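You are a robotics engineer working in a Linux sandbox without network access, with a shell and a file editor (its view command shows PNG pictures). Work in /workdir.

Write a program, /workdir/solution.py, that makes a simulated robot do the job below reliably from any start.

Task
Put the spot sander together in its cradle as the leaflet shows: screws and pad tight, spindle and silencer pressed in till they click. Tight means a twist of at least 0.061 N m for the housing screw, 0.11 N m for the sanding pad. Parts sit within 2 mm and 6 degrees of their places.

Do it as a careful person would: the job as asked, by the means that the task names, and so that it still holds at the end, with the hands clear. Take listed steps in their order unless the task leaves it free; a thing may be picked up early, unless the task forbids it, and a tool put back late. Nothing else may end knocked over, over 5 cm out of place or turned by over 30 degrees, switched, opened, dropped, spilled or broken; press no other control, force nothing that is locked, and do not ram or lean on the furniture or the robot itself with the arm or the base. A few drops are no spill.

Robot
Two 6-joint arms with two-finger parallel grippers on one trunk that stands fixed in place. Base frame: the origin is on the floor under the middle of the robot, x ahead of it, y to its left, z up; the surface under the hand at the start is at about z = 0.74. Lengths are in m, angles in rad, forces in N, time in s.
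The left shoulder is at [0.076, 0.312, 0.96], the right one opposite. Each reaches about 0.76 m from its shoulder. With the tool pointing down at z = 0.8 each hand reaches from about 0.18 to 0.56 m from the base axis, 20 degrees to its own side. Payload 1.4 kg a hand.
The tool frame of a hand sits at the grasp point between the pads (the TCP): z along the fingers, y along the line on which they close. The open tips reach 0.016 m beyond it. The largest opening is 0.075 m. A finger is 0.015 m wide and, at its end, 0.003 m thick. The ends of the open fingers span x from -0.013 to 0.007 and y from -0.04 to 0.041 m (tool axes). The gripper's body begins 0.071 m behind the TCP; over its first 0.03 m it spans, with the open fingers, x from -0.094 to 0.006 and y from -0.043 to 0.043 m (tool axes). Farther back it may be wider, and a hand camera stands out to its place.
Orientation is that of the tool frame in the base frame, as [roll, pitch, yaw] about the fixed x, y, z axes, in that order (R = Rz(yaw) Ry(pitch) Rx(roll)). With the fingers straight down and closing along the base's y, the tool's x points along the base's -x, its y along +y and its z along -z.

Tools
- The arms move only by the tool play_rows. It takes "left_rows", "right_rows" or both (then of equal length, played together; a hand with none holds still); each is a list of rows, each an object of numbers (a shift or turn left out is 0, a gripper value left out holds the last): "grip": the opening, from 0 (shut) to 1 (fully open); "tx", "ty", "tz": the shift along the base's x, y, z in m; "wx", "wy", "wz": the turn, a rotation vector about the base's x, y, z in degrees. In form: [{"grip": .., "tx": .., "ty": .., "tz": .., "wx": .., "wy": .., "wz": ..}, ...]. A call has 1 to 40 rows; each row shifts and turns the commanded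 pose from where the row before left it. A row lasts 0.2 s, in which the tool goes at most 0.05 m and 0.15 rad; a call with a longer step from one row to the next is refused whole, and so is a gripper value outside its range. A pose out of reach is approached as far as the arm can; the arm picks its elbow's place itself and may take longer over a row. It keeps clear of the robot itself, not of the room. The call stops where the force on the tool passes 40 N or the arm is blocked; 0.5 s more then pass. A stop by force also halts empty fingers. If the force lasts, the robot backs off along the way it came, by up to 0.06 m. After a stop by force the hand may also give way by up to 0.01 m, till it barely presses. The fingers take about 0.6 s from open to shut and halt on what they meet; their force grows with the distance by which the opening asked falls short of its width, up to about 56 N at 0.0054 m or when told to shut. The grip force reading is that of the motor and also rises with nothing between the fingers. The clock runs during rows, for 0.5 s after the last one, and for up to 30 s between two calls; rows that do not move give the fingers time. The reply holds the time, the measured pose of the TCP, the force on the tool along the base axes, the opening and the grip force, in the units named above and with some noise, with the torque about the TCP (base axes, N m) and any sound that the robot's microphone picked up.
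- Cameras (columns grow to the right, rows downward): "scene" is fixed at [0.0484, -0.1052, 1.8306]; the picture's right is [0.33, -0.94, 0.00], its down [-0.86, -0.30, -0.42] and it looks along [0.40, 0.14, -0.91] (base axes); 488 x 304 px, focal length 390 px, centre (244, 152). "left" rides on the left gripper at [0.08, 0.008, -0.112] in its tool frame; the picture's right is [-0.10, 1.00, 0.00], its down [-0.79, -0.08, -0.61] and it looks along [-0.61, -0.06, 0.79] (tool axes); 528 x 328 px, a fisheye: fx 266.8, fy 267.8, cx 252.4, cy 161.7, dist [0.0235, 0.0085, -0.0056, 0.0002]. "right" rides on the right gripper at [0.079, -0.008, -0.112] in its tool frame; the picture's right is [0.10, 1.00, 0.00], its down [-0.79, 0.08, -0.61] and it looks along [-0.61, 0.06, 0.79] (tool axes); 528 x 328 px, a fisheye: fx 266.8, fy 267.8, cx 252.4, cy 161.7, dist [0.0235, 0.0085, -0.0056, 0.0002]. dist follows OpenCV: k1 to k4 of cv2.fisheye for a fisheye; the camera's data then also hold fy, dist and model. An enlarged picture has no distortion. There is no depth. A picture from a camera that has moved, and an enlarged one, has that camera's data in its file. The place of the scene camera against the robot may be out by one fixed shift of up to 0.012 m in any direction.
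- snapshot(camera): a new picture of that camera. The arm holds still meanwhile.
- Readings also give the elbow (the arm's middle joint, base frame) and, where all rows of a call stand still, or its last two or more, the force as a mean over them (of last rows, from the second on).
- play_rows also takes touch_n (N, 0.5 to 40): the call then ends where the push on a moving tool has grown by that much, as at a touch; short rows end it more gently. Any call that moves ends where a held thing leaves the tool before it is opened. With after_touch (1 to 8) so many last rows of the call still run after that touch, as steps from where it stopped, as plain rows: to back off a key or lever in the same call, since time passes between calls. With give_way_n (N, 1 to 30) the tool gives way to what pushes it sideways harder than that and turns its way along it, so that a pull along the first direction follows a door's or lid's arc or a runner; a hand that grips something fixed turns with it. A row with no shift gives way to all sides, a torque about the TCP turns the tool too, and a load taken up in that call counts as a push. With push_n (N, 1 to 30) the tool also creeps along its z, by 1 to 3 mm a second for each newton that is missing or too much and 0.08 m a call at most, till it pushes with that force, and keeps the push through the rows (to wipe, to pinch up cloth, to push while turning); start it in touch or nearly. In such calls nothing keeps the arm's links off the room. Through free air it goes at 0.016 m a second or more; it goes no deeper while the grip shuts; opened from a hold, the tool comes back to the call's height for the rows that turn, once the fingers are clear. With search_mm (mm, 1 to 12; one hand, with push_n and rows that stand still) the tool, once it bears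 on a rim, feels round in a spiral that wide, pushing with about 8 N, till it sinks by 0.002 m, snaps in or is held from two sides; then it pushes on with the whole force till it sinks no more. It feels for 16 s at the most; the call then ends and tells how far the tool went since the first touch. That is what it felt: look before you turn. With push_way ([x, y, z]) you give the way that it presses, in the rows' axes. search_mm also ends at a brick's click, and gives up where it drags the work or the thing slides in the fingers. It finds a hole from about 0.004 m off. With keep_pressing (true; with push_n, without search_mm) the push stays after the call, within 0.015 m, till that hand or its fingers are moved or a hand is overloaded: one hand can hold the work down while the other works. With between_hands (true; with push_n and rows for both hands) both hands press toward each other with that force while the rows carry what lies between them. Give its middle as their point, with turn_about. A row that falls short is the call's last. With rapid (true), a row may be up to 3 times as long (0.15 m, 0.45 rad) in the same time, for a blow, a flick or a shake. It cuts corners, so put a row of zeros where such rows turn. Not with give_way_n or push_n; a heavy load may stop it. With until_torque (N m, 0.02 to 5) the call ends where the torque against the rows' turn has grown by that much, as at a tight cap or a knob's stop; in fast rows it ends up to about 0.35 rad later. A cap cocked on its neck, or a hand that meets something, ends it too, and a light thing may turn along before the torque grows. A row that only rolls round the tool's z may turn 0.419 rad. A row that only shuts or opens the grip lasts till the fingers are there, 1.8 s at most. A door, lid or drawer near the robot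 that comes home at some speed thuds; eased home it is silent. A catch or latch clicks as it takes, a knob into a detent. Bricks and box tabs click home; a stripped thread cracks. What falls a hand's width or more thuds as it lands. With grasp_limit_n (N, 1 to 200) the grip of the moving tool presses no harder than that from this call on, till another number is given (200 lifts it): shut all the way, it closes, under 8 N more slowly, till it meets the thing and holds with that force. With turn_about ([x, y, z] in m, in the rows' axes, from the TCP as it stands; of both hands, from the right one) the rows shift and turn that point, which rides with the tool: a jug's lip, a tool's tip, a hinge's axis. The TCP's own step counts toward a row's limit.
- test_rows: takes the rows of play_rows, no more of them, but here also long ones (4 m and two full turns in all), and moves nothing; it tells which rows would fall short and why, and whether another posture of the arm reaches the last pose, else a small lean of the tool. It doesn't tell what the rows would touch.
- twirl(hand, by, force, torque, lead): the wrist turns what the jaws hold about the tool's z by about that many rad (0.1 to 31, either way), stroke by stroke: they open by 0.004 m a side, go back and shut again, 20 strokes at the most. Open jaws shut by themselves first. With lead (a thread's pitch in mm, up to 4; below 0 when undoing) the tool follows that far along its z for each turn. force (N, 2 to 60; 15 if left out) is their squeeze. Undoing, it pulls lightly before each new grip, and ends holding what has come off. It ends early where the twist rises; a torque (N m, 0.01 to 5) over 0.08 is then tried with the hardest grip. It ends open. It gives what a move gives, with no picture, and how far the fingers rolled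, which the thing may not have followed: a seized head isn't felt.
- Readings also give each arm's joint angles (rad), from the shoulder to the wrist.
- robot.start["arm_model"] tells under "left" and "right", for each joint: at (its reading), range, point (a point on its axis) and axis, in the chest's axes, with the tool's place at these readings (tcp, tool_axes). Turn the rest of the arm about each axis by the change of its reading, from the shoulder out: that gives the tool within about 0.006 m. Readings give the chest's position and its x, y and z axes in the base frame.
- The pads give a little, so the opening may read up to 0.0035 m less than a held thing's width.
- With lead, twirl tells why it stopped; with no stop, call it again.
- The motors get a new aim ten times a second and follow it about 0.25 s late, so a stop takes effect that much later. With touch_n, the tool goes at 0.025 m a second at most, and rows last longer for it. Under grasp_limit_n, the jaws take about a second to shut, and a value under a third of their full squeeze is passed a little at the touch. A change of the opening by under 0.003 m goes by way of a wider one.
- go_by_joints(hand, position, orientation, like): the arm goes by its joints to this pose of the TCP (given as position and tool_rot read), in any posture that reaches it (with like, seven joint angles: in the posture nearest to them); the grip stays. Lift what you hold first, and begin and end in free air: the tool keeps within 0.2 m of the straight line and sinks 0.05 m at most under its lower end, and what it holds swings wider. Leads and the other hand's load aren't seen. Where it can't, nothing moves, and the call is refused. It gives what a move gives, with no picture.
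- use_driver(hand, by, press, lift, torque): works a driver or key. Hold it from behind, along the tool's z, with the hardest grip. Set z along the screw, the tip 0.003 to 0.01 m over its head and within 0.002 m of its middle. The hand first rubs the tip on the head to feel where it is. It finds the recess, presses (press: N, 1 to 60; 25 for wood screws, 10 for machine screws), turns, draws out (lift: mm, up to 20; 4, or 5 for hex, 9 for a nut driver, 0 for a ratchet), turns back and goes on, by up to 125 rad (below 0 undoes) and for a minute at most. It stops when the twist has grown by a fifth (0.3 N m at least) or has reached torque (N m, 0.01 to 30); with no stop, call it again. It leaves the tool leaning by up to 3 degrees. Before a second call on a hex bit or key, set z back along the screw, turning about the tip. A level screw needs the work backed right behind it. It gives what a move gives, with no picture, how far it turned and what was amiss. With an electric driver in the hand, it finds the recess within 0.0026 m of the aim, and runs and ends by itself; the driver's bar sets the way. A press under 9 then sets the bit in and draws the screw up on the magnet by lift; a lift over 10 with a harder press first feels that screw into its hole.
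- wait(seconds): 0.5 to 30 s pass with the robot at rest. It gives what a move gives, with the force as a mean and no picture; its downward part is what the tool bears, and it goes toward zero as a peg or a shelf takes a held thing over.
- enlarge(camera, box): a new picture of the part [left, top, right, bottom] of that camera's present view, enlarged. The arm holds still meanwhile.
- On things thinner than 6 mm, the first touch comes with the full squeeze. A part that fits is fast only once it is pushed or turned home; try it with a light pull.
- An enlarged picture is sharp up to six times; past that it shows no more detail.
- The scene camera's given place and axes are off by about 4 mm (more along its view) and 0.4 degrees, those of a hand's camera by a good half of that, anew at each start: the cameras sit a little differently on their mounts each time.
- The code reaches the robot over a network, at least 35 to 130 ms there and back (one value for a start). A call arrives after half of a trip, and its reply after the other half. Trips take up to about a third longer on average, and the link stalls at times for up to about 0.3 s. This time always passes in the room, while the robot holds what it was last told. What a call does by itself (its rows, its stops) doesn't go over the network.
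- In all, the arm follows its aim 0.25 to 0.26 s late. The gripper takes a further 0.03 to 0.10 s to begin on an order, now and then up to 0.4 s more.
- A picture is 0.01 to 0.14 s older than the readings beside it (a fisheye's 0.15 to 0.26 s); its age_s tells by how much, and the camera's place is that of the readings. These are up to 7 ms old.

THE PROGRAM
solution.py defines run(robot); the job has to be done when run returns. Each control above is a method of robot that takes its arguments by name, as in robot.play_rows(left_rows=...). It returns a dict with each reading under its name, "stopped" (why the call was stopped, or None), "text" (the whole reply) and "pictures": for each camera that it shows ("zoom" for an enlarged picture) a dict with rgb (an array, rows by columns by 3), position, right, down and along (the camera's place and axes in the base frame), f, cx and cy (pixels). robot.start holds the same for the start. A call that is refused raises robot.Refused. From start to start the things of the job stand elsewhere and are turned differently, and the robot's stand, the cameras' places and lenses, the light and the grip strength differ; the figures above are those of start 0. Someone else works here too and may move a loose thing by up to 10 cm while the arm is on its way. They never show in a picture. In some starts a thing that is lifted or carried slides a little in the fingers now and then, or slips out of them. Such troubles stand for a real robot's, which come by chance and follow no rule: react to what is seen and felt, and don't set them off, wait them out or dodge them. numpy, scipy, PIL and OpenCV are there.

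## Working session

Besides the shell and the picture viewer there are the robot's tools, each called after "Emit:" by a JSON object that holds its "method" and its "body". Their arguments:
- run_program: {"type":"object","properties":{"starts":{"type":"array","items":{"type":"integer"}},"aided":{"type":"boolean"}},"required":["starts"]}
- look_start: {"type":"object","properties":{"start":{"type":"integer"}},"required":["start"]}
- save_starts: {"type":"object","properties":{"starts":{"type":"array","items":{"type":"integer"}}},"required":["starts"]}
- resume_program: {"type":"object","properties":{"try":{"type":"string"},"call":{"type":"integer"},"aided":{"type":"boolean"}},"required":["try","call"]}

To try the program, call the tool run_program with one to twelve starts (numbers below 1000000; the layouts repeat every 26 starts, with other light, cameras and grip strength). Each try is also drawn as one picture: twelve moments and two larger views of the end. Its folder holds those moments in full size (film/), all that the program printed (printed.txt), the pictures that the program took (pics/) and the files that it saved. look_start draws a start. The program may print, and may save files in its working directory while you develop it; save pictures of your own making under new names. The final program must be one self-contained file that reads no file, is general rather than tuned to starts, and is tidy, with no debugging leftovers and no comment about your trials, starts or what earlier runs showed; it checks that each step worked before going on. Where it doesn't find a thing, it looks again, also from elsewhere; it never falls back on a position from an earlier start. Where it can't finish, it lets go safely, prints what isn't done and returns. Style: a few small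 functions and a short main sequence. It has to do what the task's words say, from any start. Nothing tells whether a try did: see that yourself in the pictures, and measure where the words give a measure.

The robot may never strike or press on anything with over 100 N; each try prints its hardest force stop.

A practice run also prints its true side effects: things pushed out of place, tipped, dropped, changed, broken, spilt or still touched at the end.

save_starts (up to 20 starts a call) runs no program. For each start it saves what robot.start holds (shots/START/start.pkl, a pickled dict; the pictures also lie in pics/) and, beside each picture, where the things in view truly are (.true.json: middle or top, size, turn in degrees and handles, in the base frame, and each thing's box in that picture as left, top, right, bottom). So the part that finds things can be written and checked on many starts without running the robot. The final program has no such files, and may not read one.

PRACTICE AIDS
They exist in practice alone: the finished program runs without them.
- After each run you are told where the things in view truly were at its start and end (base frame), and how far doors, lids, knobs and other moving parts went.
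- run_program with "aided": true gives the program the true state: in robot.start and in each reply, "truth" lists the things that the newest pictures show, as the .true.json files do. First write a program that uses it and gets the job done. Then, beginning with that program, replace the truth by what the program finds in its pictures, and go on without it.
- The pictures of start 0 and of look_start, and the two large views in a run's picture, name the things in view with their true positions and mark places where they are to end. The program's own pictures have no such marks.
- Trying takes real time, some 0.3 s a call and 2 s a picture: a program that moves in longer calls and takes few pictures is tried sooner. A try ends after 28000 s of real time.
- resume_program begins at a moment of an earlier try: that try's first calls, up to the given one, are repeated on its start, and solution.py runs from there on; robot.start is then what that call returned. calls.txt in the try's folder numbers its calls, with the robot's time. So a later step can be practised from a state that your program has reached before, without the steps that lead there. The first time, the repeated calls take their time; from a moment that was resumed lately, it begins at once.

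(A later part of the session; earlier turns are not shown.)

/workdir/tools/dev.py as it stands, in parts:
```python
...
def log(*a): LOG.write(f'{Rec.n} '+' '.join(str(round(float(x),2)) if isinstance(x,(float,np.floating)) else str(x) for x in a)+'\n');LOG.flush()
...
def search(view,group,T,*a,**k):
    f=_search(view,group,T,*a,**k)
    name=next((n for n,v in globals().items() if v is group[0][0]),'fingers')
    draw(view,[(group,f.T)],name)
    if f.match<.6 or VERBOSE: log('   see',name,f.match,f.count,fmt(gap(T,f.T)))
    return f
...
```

Emit:
{"method": "run_program", "body": {"starts": [0,3,4,5,6,9,10,12,13,14,15,19], "aided": true}}

```text
start 0: the program ran to its end; ended at 164 s after 127 calls; force stops 0; side effects: motor head is still touched; motor bearing is still touched; picture: runs/020_start0/film.png
truly, at the start (base frame, m): ball bearing middle [0.324, 0.17, 0.744], turned 142.0 degrees; ball bearing middle [0.562, -0.151, 0.744], turned -36.0 degrees; bronze end plate middle [0.512, 0.108, 0.744], turned -149.0 degrees; slotted rotor middle [0.586, 0.084, 0.751], turned -70.0 degrees; motor cylinder middle [0.67, 0.258, 0.75], turned -108.0 degrees; grey end plate middle [0.382, -0.239, 0.744], turned 5.0 degrees; motor housing middle [0.578, -0.467, 0.768], turned 14.0 degrees; housing screw middle [0.485, -0.19, 0.777], turned -90.0 degrees; housing screw middle [0.485, -0.222, 0.777], turned -90.0 degrees; housing screw middle [0.485, -0.254, 0.777], turned -90.0 degrees; sander spindle middle [0.351, -0.112, 0.754], turned 113.0 degrees; exhaust silencer middle [0.485, -0.292, 0.79], turned -90.0 degrees; sanding pad middle [0.59, -0.235, 0.789], turned -90.0 degrees; tee handle hex key middle [0.589, -0.333, 0.806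], turned -90.0 degrees
truly, at the end (base frame, m): ball bearing middle [0.324, 0.17, 0.744], turned 142.0 degrees; ball bearing middle [0.512, 0.011, 0.782], turned -47.0 degrees; bronze end plate middle [0.512, 0.108, 0.744], turned -149.0 degrees; slotted rotor middle [0.586, 0.084, 0.751], turned -70.0 degrees; motor cylinder middle [0.67, 0.258, 0.75], turned -108.0 degrees; rotor vane middle [0.57, 0.318, 0.757], turned 0.0 degrees; rotor vane middle [0.57, 0.284, 0.757], turned 0.0 degrees; rotor vane middle [0.57, 0.25, 0.757], turned 0.0 degrees; rotor vane middle [0.57, 0.216, 0.757], turned 0.0 degrees; rotor vane middle [0.57, 0.182, 0.757], turned 0.0 degrees; grey end plate middle [0.382, -0.239, 0.744], turned 5.0 degrees; motor housing middle [0.578, -0.467, 0.768], turned 14.0 degrees; housing screw middle [0.485, -0.19, 0.777], turned -90.0 degrees; housing screw middle [0.485, -0.222, 0.777], turned -90.0 degrees; housing screw middle [0.485, -0.254, 0.777], turned -90.0 degrees; sander spindle middle [0.351, -0.112, 0.754], turned 113.0 degrees

start 3: the program ran to its end; ended at 301 s after 200 calls; force stops 0; side effects: none; picture: runs/020_start3/film.png
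truly, at the start (base frame, m): ball bearing middle [0.4, 0.205, 0.744], turned -166.0 degrees; ball bearing middle [0.564, -0.148, 0.744], turned 95.0 degrees; bronze end plate middle [0.616, 0.037, 0.744], turned -45.0 degrees; slotted rotor middle [0.666, 0.262, 0.751], turned 34.0 degrees; motor cylinder middle [0.397, 0.04, 0.75], turned 126.0 degrees; grey end plate middle [0.346, -0.063, 0.744], turned 153.0 degrees; motor housing middle [0.404, -0.375, 0.768], turned -102.0 degrees; housing screw middle [0.485, -0.19, 0.777], turned -90.0 degrees; housing screw middle [0.485, -0.222, 0.777], turned -90.0 degrees; housing screw middle [0.485, -0.254, 0.777], turned -90.0 degrees; sander spindle middle [0.375, -0.206, 0.754], turned -162.0 degrees; exhaust silencer middle [0.485, -0.292, 0.79], turned -90.0 degrees; sanding pad middle [0.59, -0.235, 0.789], turned -90.0 degrees; tee handle hex key middle [0.589, -0.333, 0.806], turned -90.0 degrees
truly, at the end (base frame, m): ball bearing middle [0.51, 0.008, 0.779], turned -145.0 degrees; ball bearing middle [0.564, -0.148, 0.744], turned 95.0 degrees; bronze end plate middle [0.52, -0.001, 0.798], turned -90.0 degrees; slotted rotor middle [0.666, 0.262, 0.751], turned 34.0 degrees; motor cylinder middle [0.397, 0.04, 0.75], turned 126.0 degrees; rotor vane middle [0.57, 0.318, 0.757], turned 0.0 degrees; rotor vane middle [0.57, 0.284, 0.757], turned 0.0 degrees; rotor vane middle [0.57, 0.25, 0.757], turned 0.0 degrees; rotor vane middle [0.57, 0.216, 0.757], turned 0.0 degrees; rotor vane middle [0.57, 0.182, 0.757], turned 0.0 degrees; grey end plate middle [0.346, -0.063, 0.744], turned 153.0 degrees; motor housing middle [0.404, -0.375, 0.768], turned -102.0 degrees; housing screw middle [0.485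, -0.19, 0.777], turned -90.0 degrees; housing screw middle [0.485, -0.222, 0.777], turned -90.0 degrees; housing screw middle [0.485, -0.254, 0.777], turned -90.0 degrees; sander spindle middle [0.375, -0.206, 0.754], turned -162.0 degrees

start 4: the program ran to its end; ended at 141 s after 77 calls; force stops 0; side effects: motor housing is still touched; picture: runs/020_start4/film.png
truly, at the start (base frame, m): ball bearing middle [0.536, 0.105, 0.744], turned 90.0 degrees; ball bearing middle [0.615, -0.147, 0.744], turned 71.0 degrees; bronze end plate middle [0.343, 0.104, 0.744], turned 23.0 degrees; slotted rotor middle [0.46, 0.093, 0.751], turned 133.0 degrees; motor cylinder middle [0.477, 0.306, 0.75], turned -176.0 degrees; rotor vane middle [0.57, 0.268, 0.757], turned 0.0 degrees; rotor vane middle [0.57, 0.234, 0.757], turned 0.0 degrees; grey end plate middle [0.419, -0.081, 0.744], turned 70.0 degrees; motor housing middle [0.374, -0.444, 0.768], turned 82.0 degrees; housing screw middle [0.485, -0.24, 0.777], turned -90.0 degrees; housing screw middle [0.485, -0.272, 0.777], turned -90.0 degrees; housing screw middle [0.485, -0.304, 0.777], turned -90.0 degrees; sander spindle middle [0.375, -0.253, 0.754], turned 107.0 degrees; exhaust silencer middle [0.485, -0.342, 0.79], turned -90.0 degrees; sanding pad middle [0.59, -0.285, 0.789], turned -90.0 degrees; sander head middle [0.51, -0.079, 0.782], turned -90.0 degrees
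truly, at the end (base frame, m): ball bearing middle [0.536, 0.105, 0.744], turned 90.0 degrees; ball bearing middle [0.615, -0.147, 0.744], turned 71.0 degrees; bronze end plate middle [0.511, -0.04, 0.782], turned -90.0 degrees; slotted rotor middle [0.46, 0.093, 0.751], turned 133.0 degrees; motor cylinder middle [0.477, 0.306, 0.75], turned -176.0 degrees; rotor vane middle [0.57, 0.2, 0.757], turned 0.0 degrees; rotor vane middle [0.57, 0.166, 0.757], turned 0.0 degrees; grey end plate middle [0.419, -0.081, 0.744], turned 70.0 degrees; motor housing middle [0.516, -0.036, 0.814], turned -89.0 degrees; housing screw middle [0.485, -0.24, 0.777], turned -90.0 degrees; housing screw middle [0.485, -0.272, 0.777], turned -90.0 degrees; housing screw middle [0.485, -0.304, 0.777], turned -90.0 degrees; sander spindle middle [0.375, -0.253, 0.754], turned 107.0 degrees; exhaust silencer middle [0.485, -0.342, 0.79], turned -90.0 degrees; sanding pad middle [0.59, -0.285, 0.789], turned -90.0 degrees; sander head middle [0.511, -0.078, 0.782], turned -90.0 degrees

start 5: the program ran to its end; ended at 448 s after 312 calls; force stops 0; side effects: motor housing is still touched; picture: runs/020_start5/film.png
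truly, at the start (base frame, m): ball bearing middle [0.464, 0.328, 0.744], turned 63.0 degrees; ball bearing middle [0.361, -0.436, 0.744], turned -169.0 degrees; bronze end plate middle [0.653, 0.313, 0.744], turned 147.0 degrees; slotted rotor middle [0.573, 0.154, 0.751], turned -93.0 degrees; motor cylinder middle [0.393, 0.212, 0.75], turned -26.0 degrees; rotor vane middle [0.57, 0.368, 0.757], turned 0.0 degrees; rotor vane middle [0.57, 0.334, 0.757], turned 0.0 degrees; grey end plate middle [0.335, 0.033, 0.744], turned 105.0 degrees; motor housing middle [0.608, -0.391, 0.768], turned -102.0 degrees; housing screw middle [0.485, -0.14, 0.777], turned -90.0 degrees; housing screw middle [0.485, -0.172, 0.777], turned -90.0 degrees; housing screw middle [0.485, -0.204, 0.777], turned -90.0 degrees; sander spindle middle [0.378, -0.278, 0.754], turned 148.0 degrees; exhaust silencer middle [0.485, -0.242, 0.79], turned -90.0 degrees; sanding pad middle [0.59, -0.185, 0.789], turned -90.0 degrees; tee handle hex key middle [0.589, -0.283, 0.806], turned -90.0 degrees
truly, at the end (base frame, m): ball bearing middle [0.51, 0.06, 0.813], turned -107.0 degrees; bronze end plate middle [0.509, 0.06, 0.782], turned -90.0 degrees; motor cylinder middle [0.509, 0.061, 0.796], turned -90.0 degrees; grey end plate middle [0.509, 0.06, 0.81], turned -90.0 degrees; motor housing middle [0.498, 0.051, 0.846], turned -90.0 degrees; housing screw middle [0.485, -0.14, 0.777], turned -90.0 degrees; housing screw middle [0.485, -0.172, 0.777], turned -90.0 degrees; housing screw middle [0.485, -0.204, 0.777], turned -90.0 degrees; sander spindle middle [0.378, -0.278, 0.754], turned 148.0 degrees; exhaust silencer middle [0.485, -0.242, 0.79], turned -90.0 degrees; sanding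 pad middle [0.59, -0.185, 0.789], turned -90.0 degrees; sander head middle [0.509, 0.021, 0.782], turned -90.0 degrees; leaflet middle [0.767, 0.048, 0.873], turned -90.0 degrees; tee handle hex key middle [0.589, -0.283, 0.806], turned -90.0 degrees

start 6: the program ran to its end; ended at 171 s after 115 calls; force stops 0; side effects: motor head is still touched; motor bearing is still touched; picture: runs/020_start6/film.png
truly, at the start (base frame, m): ball bearing middle [0.307, -0.05, 0.744], turned 9.0 degrees; ball bearing middle [0.369, 0.117, 0.744], turned 178.0 degrees; bronze end plate middle [0.62, 0.051, 0.744], turned 0.0 degrees; slotted rotor middle [0.599, -0.164, 0.751], turned 111.0 degrees; motor cylinder middle [0.445, 0.167, 0.75], turned 27.0 degrees; grey end plate middle [0.399, -0.277, 0.744], turned 62.0 degrees; motor housing middle [0.381, -0.534, 0.768], turned -76.0 degrees; housing screw middle [0.485, -0.29, 0.777], turned -90.0 degrees; housing screw middle [0.485, -0.322, 0.777], turned -90.0 degrees; housing screw middle [0.485, -0.354, 0.777], turned -90.0 degrees; sander spindle middle [0.322, -0.427, 0.754], turned -42.0 degrees; exhaust silencer middle [0.485, -0.392, 0.79], turned -90.0 degrees; sanding pad middle [0.59, -0.335, 0.789], turned -90.0 degrees; tee handle hex key middle [0.589, -0.433, 0.806], turned -90.0 degrees
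truly, at the end (base frame, m): ball bearing middle [0.307, -0.05, 0.744], turned 9.0 degrees; ball bearing middle [0.516, -0.089, 0.782], turned 130.0 degrees; bronze end plate middle [0.62, 0.051, 0.744], turned 0.0 degrees; slotted rotor middle [0.599, -0.164, 0.751], turned 111.0 degrees; motor cylinder middle [0.445, 0.167, 0.75], turned 27.0 degrees; rotor vane middle [0.57, 0.218, 0.757], turned 0.0 degrees; rotor vane middle [0.57, 0.184, 0.757], turned 0.0 degrees; rotor vane middle [0.57, 0.15, 0.757], turned 0.0 degrees; rotor vane middle [0.57, 0.116, 0.757], turned 0.0 degrees; rotor vane middle [0.57, 0.082, 0.757], turned 0.0 degrees; grey end plate middle [0.399, -0.277, 0.744], turned 62.0 degrees; motor housing middle [0.381, -0.534, 0.768], turned -76.0 degrees; housing screw middle [0.485, -0.29, 0.777], turned -90.0 degrees; housing screw middle [0.485, -0.322, 0.777], turned -90.0 degrees; housing screw middle [0.485, -0.354, 0.777], turned -90.0 degrees; sander spindle middle [0.322, -0.427, 0.754], turned -42.0 degrees

start 9: the program ran to its end; ended at 162 s after 116 calls; force stops 0; side effects: motor head is still touched; motor bearing is still touched; picture: runs/020_start9/film.png
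truly, at the start (base frame, m): ball bearing middle [0.408, 0.203, 0.744], turned -178.0 degrees; ball bearing middle [0.572, -0.145, 0.744], turned 132.0 degrees; bronze end plate middle [0.701, 0.368, 0.744], turned 59.0 degrees; slotted rotor middle [0.459, 0.349, 0.751], turned 163.0 degrees; motor cylinder middle [0.49, 0.234, 0.75], turned 162.0 degrees; rotor vane middle [0.57, 0.318, 0.757], turned 0.0 degrees; grey end plate middle [0.414, 0.097, 0.744], turned -132.0 degrees; motor housing middle [0.38, -0.409, 0.768], turned 13.0 degrees; housing screw middle [0.485, -0.19, 0.777], turned -90.0 degrees; housing screw middle [0.485, -0.222, 0.777], turned -90.0 degrees; housing screw middle [0.485, -0.254, 0.777], turned -90.0 degrees; sander spindle middle [0.424, -0.149, 0.754], turned -79.0 degrees; exhaust silencer middle [0.485, -0.292, 0.79], turned -90.0 degrees; sanding pad middle [0.59, -0.235, 0.789], turned -90.0 degrees; tee handle hex key middle [0.589, -0.333, 0.806], turned -90.0 degrees
truly, at the end (base frame, m): ball bearing middle [0.408, 0.203, 0.744], turned -178.0 degrees; ball bearing middle [0.513, 0.01, 0.782], turned 110.0 degrees; bronze end plate middle [0.701, 0.368, 0.744], turned 59.0 degrees; slotted rotor middle [0.459, 0.349, 0.751], turned 163.0 degrees; motor cylinder middle [0.49, 0.234, 0.75], turned 162.0 degrees; rotor vane middle [0.57, 0.318, 0.757], turned 0.0 degrees; rotor vane middle [0.57, 0.284, 0.757], turned 0.0 degrees; rotor vane middle [0.57, 0.25, 0.757], turned 0.0 degrees; rotor vane middle [0.57, 0.216, 0.757], turned 0.0 degrees; rotor vane middle [0.57, 0.182, 0.757], turned 0.0 degrees; grey end plate middle [0.414, 0.097, 0.744], turned -132.0 degrees; motor housing middle [0.38, -0.409, 0.768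], turned 13.0 degrees; housing screw middle [0.485, -0.19, 0.777], turned -90.0 degrees; housing screw middle [0.485, -0.222, 0.777], turned -90.0 degrees; housing screw middle [0.485, -0.254, 0.777], turned -90.0 degrees; sander spindle middle [0.424, -0.149, 0.754], turned -79.0 degrees

start 10: the program ran to its end; ended at 129 s after 96 calls; force stops 0; side effects: motor head is still touched; motor bearing is still touched; picture: runs/020_start10/film.png
truly, at the start (base frame, m): ball bearing middle [0.442, 0.221, 0.744], turned -161.0 degrees; ball bearing middle [0.451, 0.112, 0.744], turned -165.0 degrees; bronze end plate middle [0.451, 0.295, 0.744], turned 17.0 degrees; slotted rotor middle [0.483, 0.37, 0.751], turned -119.0 degrees; motor cylinder middle [0.363, 0.126, 0.75], turned -137.0 degrees; rotor vane middle [0.57, 0.318, 0.757], turned 0.0 degrees; rotor vane middle [0.57, 0.284, 0.757], turned 0.0 degrees; rotor vane middle [0.57, 0.25, 0.757], turned 0.0 degrees; grey end plate middle [0.356, -0.314, 0.744], turned -139.0 degrees; motor housing middle [0.542, -0.43, 0.768], turned -9.0 degrees; housing screw middle [0.485, -0.19, 0.777], turned -90.0 degrees; housing screw middle [0.485, -0.222, 0.777], turned -90.0 degrees; housing screw middle [0.485, -0.254, 0.777], turned -90.0 degrees; sander spindle middle [0.382, -0.16, 0.754], turned 99.0 degrees; exhaust silencer middle [0.485, -0.292, 0.79], turned -90.0 degrees; sanding pad middle [0.59, -0.235, 0.789], turned -90.0 degrees
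truly, at the end (base frame, m): ball bearing middle [0.511, 0.008, 0.782], turned -154.0 degrees; ball bearing middle [0.451, 0.112, 0.744], turned -165.0 degrees; bronze end plate middle [0.451, 0.295, 0.744], turned 17.0 degrees; slotted rotor middle [0.483, 0.37, 0.751], turned -119.0 degrees; motor cylinder middle [0.363, 0.126, 0.75], turned -137.0 degrees; rotor vane middle [0.57, 0.25, 0.757], turned 0.0 degrees; rotor vane middle [0.57, 0.216, 0.757], turned 0.0 degrees; rotor vane middle [0.57, 0.182, 0.757], turned 0.0 degrees; grey end plate middle [0.356, -0.314, 0.744], turned -139.0 degrees; motor housing middle [0.542, -0.43, 0.768], turned -9.0 degrees; housing screw middle [0.485, -0.19, 0.777], turned -90.0 degrees; housing screw middle [0.485, -0.222, 0.777], turned -90.0 degrees; housing screw middle [0.485, -0.254, 0.777], turned -90.0 degrees; sander spindle middle [0.382, -0.16, 0.754], turned 99.0 degrees; exhaust silencer middle [0.485, -0.292, 0.79], turned -90.0 degrees; sanding pad middle [0.59, -0.235, 0.789], turned -90.0 degrees

start 12: the program ran to its end; ended at 589 s after 357 calls; force stops 0; side effects: motor screw is still touched; picture: runs/020_start12/film.png
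truly, at the start (base frame, m): ball bearing middle [0.567, -0.125, 0.744], turned 147.0 degrees; ball bearing middle [0.361, -0.056, 0.744], turned -132.0 degrees; bronze end plate middle [0.396, 0.069, 0.744], turned 44.0 degrees; slotted rotor middle [0.434, 0.28, 0.751], turned 146.0 degrees; motor cylinder middle [0.537, 0.381, 0.75], turned -91.0 degrees; grey end plate middle [0.348, -0.2, 0.744], turned 123.0 degrees; motor housing middle [0.413, -0.481, 0.768], turned 119.0 degrees; housing screw middle [0.485, -0.19, 0.777], turned -90.0 degrees; housing screw middle [0.485, -0.222, 0.777], turned -90.0 degrees; housing screw middle [0.485, -0.254, 0.777], turned -90.0 degrees; sander spindle middle [0.321, -0.306, 0.754], turned 74.0 degrees; exhaust silencer middle [0.485, -0.292, 0.79], turned -90.0 degrees; sanding pad middle [0.59, -0.235, 0.789], turned -90.0 degrees; sander head middle [0.51, -0.029, 0.782], turned -90.0 degrees; tee handle hex key middle [0.589, -0.333, 0.806], turned -90.0 degrees
truly, at the end (base frame, m): ball bearing middle [0.567, -0.125, 0.744], turned 147.0 degrees; ball bearing middle [0.361, -0.056, 0.744], turned -132.0 degrees; bronze end plate middle [0.51, 0.009, 0.782], turned -90.0 degrees; slotted rotor middle [0.434, 0.28, 0.751], turned 146.0 degrees; motor cylinder middle [0.537, 0.381, 0.75], turned -91.0 degrees; rotor vane middle [0.57, 0.318, 0.757], turned 0.0 degrees; rotor vane middle [0.57, 0.284, 0.757], turned 0.0 degrees; rotor vane middle [0.57, 0.25, 0.757], turned 0.0 degrees; rotor vane middle [0.57, 0.216, 0.757], turned 0.0 degrees; rotor vane middle [0.57, 0.182, 0.757], turned 0.0 degrees; grey end plate middle [0.348, -0.2, 0.744], turned 123.0 degrees; motor housing middle [0.51, 0.008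, 0.806], turned -91.0 degrees; housing screw middle [0.485, -0.19, 0.777], turned -90.0 degrees; housing screw middle [0.482, -0.008, 0.799], turned 135.0 degrees; housing screw middle [0.541, -0.005, 0.85], turned -29.0 degrees; sander spindle middle [0.321, -0.306, 0.754], turned 74.0 degrees

start 13: the program ran to its end; ended at 317 s after 220 calls; force stops 0; side effects: none; picture: runs/020_start13/film.png
truly, at the start (base frame, m): ball bearing middle [0.523, 0.126, 0.744], turned -64.0 degrees; ball bearing middle [0.375, -0.364, 0.744], turned -46.0 degrees; bronze end plate middle [0.433, 0.284, 0.744], turned 82.0 degrees; slotted rotor middle [0.625, 0.328, 0.751], turned -135.0 degrees; motor cylinder middle [0.438, 0.138, 0.75], turned 89.0 degrees; grey end plate middle [0.399, -0.237, 0.744], turned 45.0 degrees; motor housing middle [0.371, -0.458, 0.768], turned -91.0 degrees; housing screw middle [0.485, -0.19, 0.777], turned -90.0 degrees; housing screw middle [0.485, -0.222, 0.777], turned -90.0 degrees; housing screw middle [0.485, -0.254, 0.777], turned -90.0 degrees; sander spindle middle [0.6, -0.105, 0.754], turned -42.0 degrees; exhaust silencer middle [0.485, -0.292, 0.79], turned -90.0 degrees; sanding pad middle [0.59, -0.235, 0.789], turned -90.0 degrees; sander head middle [0.51, -0.029, 0.782], turned -90.0 degrees; tee handle hex key middle [0.589, -0.333, 0.806], turned -90.0 degrees
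truly, at the end (base frame, m): ball bearing middle [0.51, 0.01, 0.813], turned -76.0 degrees; ball bearing middle [0.51, 0.01, 0.779], turned -31.0 degrees; bronze end plate middle [0.509, 0.01, 0.782], turned -89.0 degrees; slotted rotor middle [0.51, 0.01, 0.795], turned -162.0 degrees; motor cylinder middle [0.509, 0.01, 0.796], turned -89.0 degrees; rotor vane middle [0.57, 0.318, 0.757], turned 0.0 degrees; rotor vane middle [0.57, 0.284, 0.757], turned 0.0 degrees; rotor vane middle [0.57, 0.25, 0.757], turned 0.0 degrees; rotor vane middle [0.57, 0.216, 0.757], turned 0.0 degrees; rotor vane middle [0.57, 0.182, 0.757], turned 0.0 degrees; grey end plate middle [0.51, 0.01, 0.81], turned -90.0 degrees; motor housing middle [0.51, 0.01, 0.806], turned -89.0 degrees; housing screw middle [0.485, -0.19, 0.777], turned -90.0 degrees; housing screw middle [0.485, -0.222, 0.777], turned -90.0 degrees; housing screw middle [0.485, -0.254, 0.777], turned -90.0 degrees; sander spindle middle [0.51, 0.01, 0.812], turned 176.0 degrees

start 14: the program ran to its end; ended at 604 s after 355 calls; force stops 0; side effects: none; picture: runs/020_start14/film.png
truly, at the start (base frame, m): ball bearing middle [0.405, 0.29, 0.744], turned -21.0 degrees; ball bearing middle [0.357, -0.035, 0.744], turned 57.0 degrees; bronze end plate middle [0.415, 0.21, 0.744], turned -125.0 degrees; slotted rotor middle [0.413, -0.202, 0.751], turned -99.0 degrees; motor cylinder middle [0.464, 0.12, 0.75], turned 12.0 degrees; grey end plate middle [0.405, -0.314, 0.744], turned 9.0 degrees; motor housing middle [0.423, -0.502, 0.768], turned -41.0 degrees; housing screw middle [0.485, -0.24, 0.777], turned -90.0 degrees; housing screw middle [0.485, -0.272, 0.777],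 turned -90.0 degrees; housing screw middle [0.485, -0.304, 0.777], turned -90.0 degrees; sander spindle middle [0.377, -0.111, 0.754], turned 22.0 degrees; exhaust silencer middle [0.485, -0.342, 0.79], turned -90.0 degrees; sanding pad middle [0.59, -0.285, 0.789], turned -90.0 degrees; tee handle hex key middle [0.589, -0.383, 0.806], turned -90.0 degrees
truly, at the end (base frame, m): ball bearing middle [0.405, 0.29, 0.744], turned -21.0 degrees; ball bearing middle [0.357, -0.035, 0.744], turned 57.0 degrees; bronze end plate middle [0.511, -0.04, 0.782], turned -91.0 degrees; slotted rotor middle [0.413, -0.202, 0.751], turned -99.0 degrees; motor cylinder middle [0.464, 0.12, 0.75], turned 12.0 degrees; rotor vane middle [0.57, 0.234, 0.757], turned 0.0 degrees; rotor vane middle [0.57, 0.2, 0.757], turned 0.0 degrees; rotor vane middle [0.57, 0.166, 0.757], turned 0.0 degrees; rotor vane middle [0.57, 0.132, 0.757], turned 0.0 degrees; grey end plate middle [0.405, -0.314, 0.744], turned 9.0 degrees; motor housing middle [0.511, -0.04, 0.806], turned -92.0 degrees; housing screw middle [0.485, -0.24, 0.777], turned -90.0 degrees; housing screw middle [0.482, -0.055, 0.799], turned 142.0 degrees; housing screw middle [0.539, -0.057, 0.804], turned -110.0 degrees; sander spindle middle [0.377, -0.111, 0.754], turned 22.0 degrees; exhaust silencer middle [0.485, -0.342, 0.79], turned -90.0 degrees

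start 15: the program ran to its end; ended at 523 s after 331 calls; force stops 0; side effects: none; picture: runs/020_start15/film.png
truly, at the start (base frame, m): ball bearing middle [0.501, 0.24, 0.744], turned 160.0 degrees; ball bearing middle [0.424, -0.242, 0.744], turned -125.0 degrees; bronze end plate middle [0.409, 0.086, 0.744], turned 169.0 degrees; slotted rotor middle [0.517, 0.059, 0.751], turned 56.0 degrees; motor cylinder middle [0.415, -0.138, 0.75], turned 38.0 degrees; grey end plate middle [0.329, -0.133, 0.744], turned 96.0 degrees; motor housing middle [0.373, -0.416, 0.768], turned 88.0 degrees; housing screw middle [0.485, -0.29, 0.777], turned -90.0 degrees; housing screw middle [0.485, -0.322, 0.777], turned -90.0 degrees; housing screw middle [0.485, -0.354, 0.777], turned -90.0 degrees; sander spindle middle [0.395, -0.556, 0.754], turned 45.0 degrees; exhaust silencer middle [0.485, -0.392, 0.79], turned -90.0 degrees; sanding pad middle [0.59, -0.335, 0.789], turned -90.0 degrees; tee handle hex key middle [0.589, -0.433, 0.806], turned -90.0 degrees
truly, at the end (base frame, m): ball bearing middle [0.501, 0.24, 0.744], turned 160.0 degrees; ball bearing middle [0.424, -0.242, 0.744], turned -125.0 degrees; bronze end plate middle [0.511, -0.09, 0.782], turned -91.0 degrees; slotted rotor middle [0.517, 0.059, 0.751], turned 56.0 degrees; motor cylinder middle [0.415, -0.138, 0.75], turned 38.0 degrees; rotor vane middle [0.57, 0.218, 0.757], turned 0.0 degrees; rotor vane middle [0.57, 0.184, 0.757], turned 0.0 degrees; rotor vane middle [0.57, 0.15, 0.757], turned 0.0 degrees; rotor vane middle [0.57, 0.116, 0.757], turned 0.0 degrees; rotor vane middle [0.57, 0.082, 0.757], turned 0.0 degrees; grey end plate middle [0.329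, -0.133, 0.744], turned 96.0 degrees; motor housing middle [0.511, -0.09, 0.806], turned -91.0 degrees; housing screw middle [0.485, -0.29, 0.777], turned -90.0 degrees; housing screw middle [0.482, -0.106, 0.799], turned -144.0 degrees; housing screw middle [0.539, -0.107, 0.804], turned -100.0 degrees; sander spindle middle [0.395, -0.556, 0.754], turned 45.0 degrees

start 19: the program ran to its end; ended at 326 s after 222 calls; force stops 0; side effects: motor bearing is still touched; motor front plate is still touched; picture: runs/020_start19/film.png
truly, at the start (base frame, m): ball bearing middle [0.573, 0.178, 0.744], turned -4.0 degrees; ball bearing middle [0.281, -0.225, 0.744], turned 81.0 degrees; bronze end plate middle [0.4, 0.157, 0.744], turned -83.0 degrees; slotted rotor middle [0.278, -0.032, 0.751], turned 176.0 degrees; motor cylinder middle [0.47, 0.256, 0.75], turned -88.0 degrees; rotor vane middle [0.52, 0.168, 0.757], turned 0.0 degrees; rotor vane middle [0.52, 0.134, 0.757], turned 0.0 degrees; grey end plate middle [0.553, -0.237, 0.744], turned -87.0 degrees; motor housing middle [0.316, -0.517, 0.768], turned -25.0 degrees; housing screw middle [0.435, -0.34, 0.777], turned -90.0 degrees; housing screw middle [0.435, -0.372, 0.777], turned -90.0 degrees; housing screw middle [0.435, -0.404, 0.777], turned -90.0 degrees; sander spindle middle [0.312, -0.315, 0.754], turned -160.0 degrees; exhaust silencer middle [0.435, -0.442, 0.79], turned -90.0 degrees; sanding pad middle [0.54, -0.385, 0.789], turned -90.0 degrees; sander head middle [0.46, -0.179, 0.782], turned -90.0 degrees
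truly, at the end (base frame, m): ball bearing middle [0.46, -0.141, 0.818], turned -37.0 degrees; ball bearing middle [0.459, -0.14, 0.779], turned 47.0 degrees; bronze end plate middle [0.46, -0.14, 0.782], turned -90.0 degrees; slotted rotor middle [0.461, -0.14, 0.795], turned 128.0 degrees; motor cylinder middle [0.46, -0.14, 0.796], turned -90.0 degrees; rotor vane middle [0.52, 0.168, 0.757], turned 0.0 degrees; rotor vane middle [0.52, 0.134, 0.757], turned 0.0 degrees; rotor vane middle [0.52, 0.1, 0.757], turned 0.0 degrees; rotor vane middle [0.52, 0.066, 0.757], turned 0.0 degrees; rotor vane middle [0.52, 0.032, 0.757], turned 0.0 degrees; grey end plate middle [0.459, -0.141, 0.81], turned -90.0 degrees; motor housing middle [0.316, -0.517, 0.768], turned -25.0 degrees; housing screw middle [0.435, -0.34, 0.777], turned -90.0 degrees; housing screw middle [0.435, -0.372, 0.777], turned -90.0 degrees; housing screw middle [0.435, -0.404, 0.777], turned -90.0 degrees; sander spindle middle [0.312, -0.315, 0.754], turned -160.0 degrees
```

```bash
cd /workdir; cat > tools/downs.py <<'E'
import glob,re,collections,sys
R=collections.defaultdict(list)
for f in sorted(glob.glob(f'runs/{sys.argv[1]}*/log.txt')):
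    part=None;cur=None
    for l in open(f):
        m=re.search(r'##### (\w+)',l)
        if m: part=m[1];cur=[f.split('start')[1].split('/')[0]];R[part].append(cur)
        m=re.search(r'seat ease.*lean (\S+)',l)
        if m: cur[0]+='@%.0f'%float(m[1])
        m=re.search(r'down (\S+) out (\S+) across (\S+) in by (\S+)',l)
        if m: cur.append(('|' if m[1]=='0' else '~')+'%.1f,%.1f:%s'%(float(m[2]),float(m[3]),m[4]))
        m=re.search(r'home.*height (\S+)',l)
        if m: cur.append('h'+m[1])
        if 'result' in l and cur and 'OK' not in cur: cur.append('OK')
        if 'TROUBLE' in l and cur: cur.append(l.split('TROUBLE')[1].strip())
for p,v in R.items():
    print(p)
    for c in v:
        if len(c)>1: print('   ',' '.join(c)[:int(sys.argv[2]) if len(sys.argv)>2 else 260])
E
python3 tools/downs.py 020
```

```text
bearing
    0@18 |1.6,-0.2:0.6 ~-2.2,-0.1:1.1 |1.9,-0.1:0.5 ~-1.9,-0.1:0.9 |0.2,-0.1:1.0 ~-2.9,1.5:1.1 |-0.3,0.1:1.3 ~-2.0,1.7:1.3 |2.0,-0.5:0.7 ~-2.1,-0.5:1.2 |0.1,0.2:1.0 ~-1.1,1.9:1.0 |-0.1,-1.0:1.0 ~-3.1,-0.3:1.0 |2.2,0.6:0.6 ~-2.6,0.6:1.0 the bearing does not go in
    10@18 |1.2,-0.0:0.0 ~-3.4,0.0:0.1 |1.1,-0.3:0.3 ~-2.5,-0.3:0.3 |1.3,-0.1:0.5 ~-3.7,-0.0:0.5 |-0.2,0.0:0.6 ~-4.8,0.6:0.7 |3.2,-0.1:0.5 ~-3.2,-0.0:0.6 |0.7,0.4:0.6 ~-2.1,0.4:0.7 |0.5,-0.3:0.7 ~-3.6,-0.3:0.7 |2.1,0.8:0.8 ~-2.9,0.8:0.8 the bearing does not go in
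    13@19 |-0.5,-0.0:1.6 h1.0 OK
    13@24 |-0.1,-0.1:2.1 h2.8 OK
    19@0 |0.3,-0.0:1.6 h1.3 OK
    19@30 |-2.0,-0.0:0.9 |-0.7,-0.1:1.1 ~-3.0,0.9:1.0 |-0.9,0.2:1.0 ~-4.7,1.7:1.2 |-1.5,-0.4:1.0 ~-2.3,0.3:1.2 |0.7,-0.5:0.4 ~-3.1,-0.4:1.3 |-1.7,0.0:1.6 |-2.2,-1.0:1.0 |-0.6,0.9:0.7 ~-2.0,0.2:0.7 the bearing does not go in
    3@12 the left arm was stopped on its way
    3@12 |0.3,0.0:1.0 ~-1.3,-0.1:1.0 ~-1.3,-0.3:1.2 |3.5,0.3:0.4 ~-1.2,-0.1:1.4 ~-1.3,-0.5:1.5 |-0.5,-0.1:1.5 h1.5 OK
    5 the bearing is not where it was
    5@6 |-0.8,0.0:2.1 h0.9 OK
    5@30 |-0.8,-0.1:2.0 h2.9 OK
    6@12 |1.0,0.1:0.7 ~-1.7,0.0:0.6 |1.5,-0.2:0.7 ~-0.9,-0.1:0.7 ~-5.8,-1.3:0.9 |1.8,-0.1:0.8 ~-1.8,-0.1:0.8 |-0.5,-0.1:0.8 ~-4.8,-1.0:0.9 |1.9,-0.6:0.8 ~-1.4,-0.6:0.8 ~-6.4,-0.5:0.9 |1.6,0.5:0.8 ~-1.8,0.4:0.8 |0.1,-0.7:0.9 ~-1.6,-1.0:0.8 |1.3,0.5:0.8 ~-1.5,0.5:0.
    9@18 |-0.6,-0.2:0.2 ~-2.8,-0.3:-0.3 |1.0,0.2:0.4 ~-1.7,0.3:0.4 |-0.6,0.2:0.5 ~-3.5,2.0:0.4 |1.4,0.1:0.6 ~-4.5,0.1:0.6 |2.3,-0.4:0.6 ~-3.0,-0.5:0.7 |0.6,-0.1:0.7 ~-1.8,-0.0:0.6 |-0.5,-1.0:0.7 ~-4.2,0.0:0.6 |0.1,0.9:0.7 ~-4.8,1.0:0.7 the bearing does not go in
bronze
    12@18 |0.4,-0.0:4.1 h-0.0 OK
    13 the bronze plate is not where it was
    13@24 |0.1,0.4:4.8 h0.1 OK
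    14@24 |0.0,-0.1:3.7 h-0.1 OK
    15@11 |-0.5,-0.1:2.4 h-0.3 OK
    19@24 |-0.2,-0.3:4.6 h-0.2 OK
    3 the bronze plate is not where it was
    3@37 |0.5,0.3:0.5 ~-4.6,0.7:0.7 |1.1,-0.1:0.8 ~-4.3,0.2:0.8 |-0.2,0.5:0.5 ~-0.0,5.4:6.7 |-0.2,-1.2:0.4 |3.9,-1.0:5.4 ~-3.5,-0.8:7.7 |0.0,0.6:2.9 h10.4 h9.6 h8.7 h8.0 h7.4 h7.1 h7.1 the bronze plate sticks
    3 the bronze plate is not where it was
    4@13 |-0.4,0.6:0.3 ~0.0,-0.1:3.9 h2.6 OK
    5@12 |0.0,0.2:2.1 h-0.4 OK
housing
    12@24 |2.2,-0.2:9.0 h0.3 OK
    13@24 |0.6,0.1:4.2 h0.1 OK
    14@18 |1.5,0.1:5.6 h0.4 OK
    15@12 |2.2,-0.4:8.9 h0.3 OK
    4@18 |0.5,-0.1:3.9 h8.0 h8.5 h8.6 h8.6 h8.6 h8.7 h8.6 the housing sticks
    5@30 the cradle is out of sight
screw
    12@18 |3.3,0.0:8.0 ~3.3,0.1:9.5 ~2.8,-0.0:14.2 h3.7 OK
    12@31 |0.2,-0.4:0.3 ~-4.0,1.1:0.3 |1.3,-0.0:0.3 ~-2.0,-0.2:0.3 |0.4,-0.4:0.2 ~-3.0,-0.4:0.2 |0.2,-0.5:0.2 ~-5.0,-0.1:0.2 |0.7,-0.4:0.1 ~-1.6,-0.5:0.1 |2.0,0.7:0.1 ~-2.7,0.7:0.0 |-0.4,-0.8:0.0 ~-4.5,-0.2:0.0 |0.8,0.3:0.1 ~-2.0,0.1:-0.0 the screw does not go in
    14@19 |0.4,-0.1:0.9 ~0.1,-0.1:1.0 ~-9.3,3.0:1.1 |3.0,-0.4:5.0 ~2.9,-0.2:10.7 ~2.1,-0.2:12.3 h3.6 OK
    14@24 |0.1,0.4:0.6 ~1.0,-1.1:1.0 ~1.6,-1.3:2.8 |1.9,-0.2:0.8 ~-2.8,-0.1:0.7 |-0.8,1.5:0.0 |-0.6,-0.0:-0.0 ~0.7,5.8:7.4 |1.2,0.2:-0.2 ~-3.4,0.3:-0.2 |0.1,0.4:-0.1 ~1.3,5.9:3.2 |0.8,-1.3:5.1 h6.8 OK
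    15@20 |1.8,-0.3:0.5 ~2.0,-0.1:0.7 ~2.1,0.7:11.4 h6.0 OK
    15@19 |-0.1,1.1:-0.1 ~0.6,5.7:4.9 |2.3,0.3:-0.1 ~-2.0,0.2:-0.2 |-0.2,-0.0:-0.2 ~0.3,5.7:4.9 |-1.1,-0.1:-0.3 ~-1.5,-0.2:-0.3 ~-1.5,5.1:6.1 |2.1,-0.8:6.5 ~1.1,-0.9:7.9 h5.2 OK
rotor
    13@24 |0.7,0.3:1.9 OK
    19@12 |2.7,0.1:0.5 ~0.9,0.2:0.8 ~-1.2,0.3:2.7 OK
    5@12 |1.9,-0.1:0.7 ~-0.9,-0.2:2.5 OK
cylinder
    13@-18 |0.3,-0.1:6.1 h0.1 OK
    19@30 |0.0,-0.1:1.8 ~-0.9,-0.1:7.9 h0.3 OK
    5@12 |0.1,0.0:6.3 h2.5 OK
grey
    13@30 |-0.1,0.3:2.3 h1.7 OK
    19@12 |0.2,0.5:3.1 h-1.0 OK
    5@12 |-0.0,-0.4:2.6 h-0.6 OK
spindle
    13@-48 |0.7,-0.2:5.8 h1.7 OK
vane
    5@12 |-0.1,0.1:2.6 h13.4 OK
    5@12 |-0.3,-0.2:3.7 h9.8 OK
    5@12 |-0.3,-0.2:3.7 h9.9 OK
    5@12 |0.2,-0.2:6.2 h11.1 OK
    5@18 |-0.5,0.1:1.2 ~-0.2,-0.3:6.8 h9.9 OK
```

```bash
cd /workdir; grep -v "see " runs/020_start9/log.txt | cut -c1-130 | head -30
```

```text
18 == saved setup real 43 sim 27.8
18 ##### bearing right ease 0.6 lean 18.0
20    located [-0.2 1.5 -0.0 -0.0 -0.0 0.4]
22    width 26.5 in hand err [-0.4 -0.0 -0.0 -0.1 0.0 -0.3]
24    held 0.72 [-1.3 0.3 -2.9 -0.1 -0.2 0.0]
24    seat ease 0.28 heading -0.37 lean 17.88
28    miss out 1.44 across 2.14 z 1.6 [ 0.33 -0.04 -0.3 ] False [-3.  8.  0. -3. -4. -5.]
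30    miss out 1.29 across 0.88 z 2.1 [-0.16 -0.35  0.2 ] True [ -2.  13. -12.   3.   3.  -2.]
32    miss out -0.56 across 0.38 z 2.5 [-0.45 -0.26 -0.2 ] True [ -3.  14. -15.   5.   6.  -5.]
34    miss out 0.88 across 0.39 z 0.1 [-0.45 -0.36  0.07] True [ -4.  12. -16.   8.   7.  -4.]
36    miss out -0.97 across 1.23 z -0.8 [-0.45 -0.18 -0.19] True [ -3.  13. -18.   7.   8.  -4.]
38    miss out -0.93 across -0.07 z 1.9 [-0.73 -0.5  -0.08] True [ -4.  13. -16.   7.  12.  -2.]
40    down 0 out -0.62 across -0.21 in by 0.2 [-0.86 -0.2  -0.09]
42    down 1 out -2.80 across -0.29 in by -0.3 [-0.46  0.14 -0.39]
44    miss out -1.64 across 0.06 z 0.1 [-0.33 -0.41  0.29] True [-5.  5. -5.  2. 11. -3.]
46    miss out -1.53 across -0.02 z -3.2 [-0.55 -0.17 -0.02] True [ -5.  -7.  17. -10.  10.  -7.]
48    miss out 0.14 across 0.32 z 2.3 [-0.8  -0.24 -0.05] True [ -5.  -5.  24. -15.  10.  -7.]
50    down 0 out 1.02 across 0.24 in by 0.4 [-0.61 -0.39 -0.  ]
52    down 1 out -1.67 across 0.28 in by 0.4 [-0.68 -0.23 -0.02]
54    miss out 1.74 across 1.08 z 1.7 [-0.43 -0.51  0.  ] True [-4.  4. -2.  3.  9. -1.]
56    miss out -1.86 across -2.64 z -3.0 [-0.39 -0.09 -0.04] False [ -2.  12. -18.  12.   2.   0.]
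58    miss out 0.71 across -0.51 z 0.6 [0.21 0.05 0.08] True [ 2.  4.  8. -4. -8. -2.]
60    miss out 1.19 across 0.14 z 1.9 [ 0.18  0.26 -0.08] True [  3.   3.   9.  -7. -10.  -3.]
62    down 0 out -0.63 across 0.21 in by 0.5 [ 0.08  0.45 -0.08]
64    down 1 out -3.49 across 2.02 in by 0.4 [ 0.53  1.04 -0.38]
66    miss out -1.21 across 0.75 z 0.2 [ 0.52  0.1  -0.08] True [  2.  12. -14.   9. -10.  -3.]
68    miss out -0.71 across 0.24 z -2.4 [ 0.09  0.25 -0.07] True [  3.  -2.  15. -10.  -9.  -3.]
70    down 0 out 1.36 across 0.08 in by 0.6 [ 0.14  0.14 -0.09]
72    down 1 out -4.53 across 0.05 in by 0.6 [-0.21  0.56 -0.15]
74    miss out -0.19 across 0.69 z 0.2 [-0.07  0.34  0.06] True [  2.   1.  14. -10.  -8.  -4.]
```

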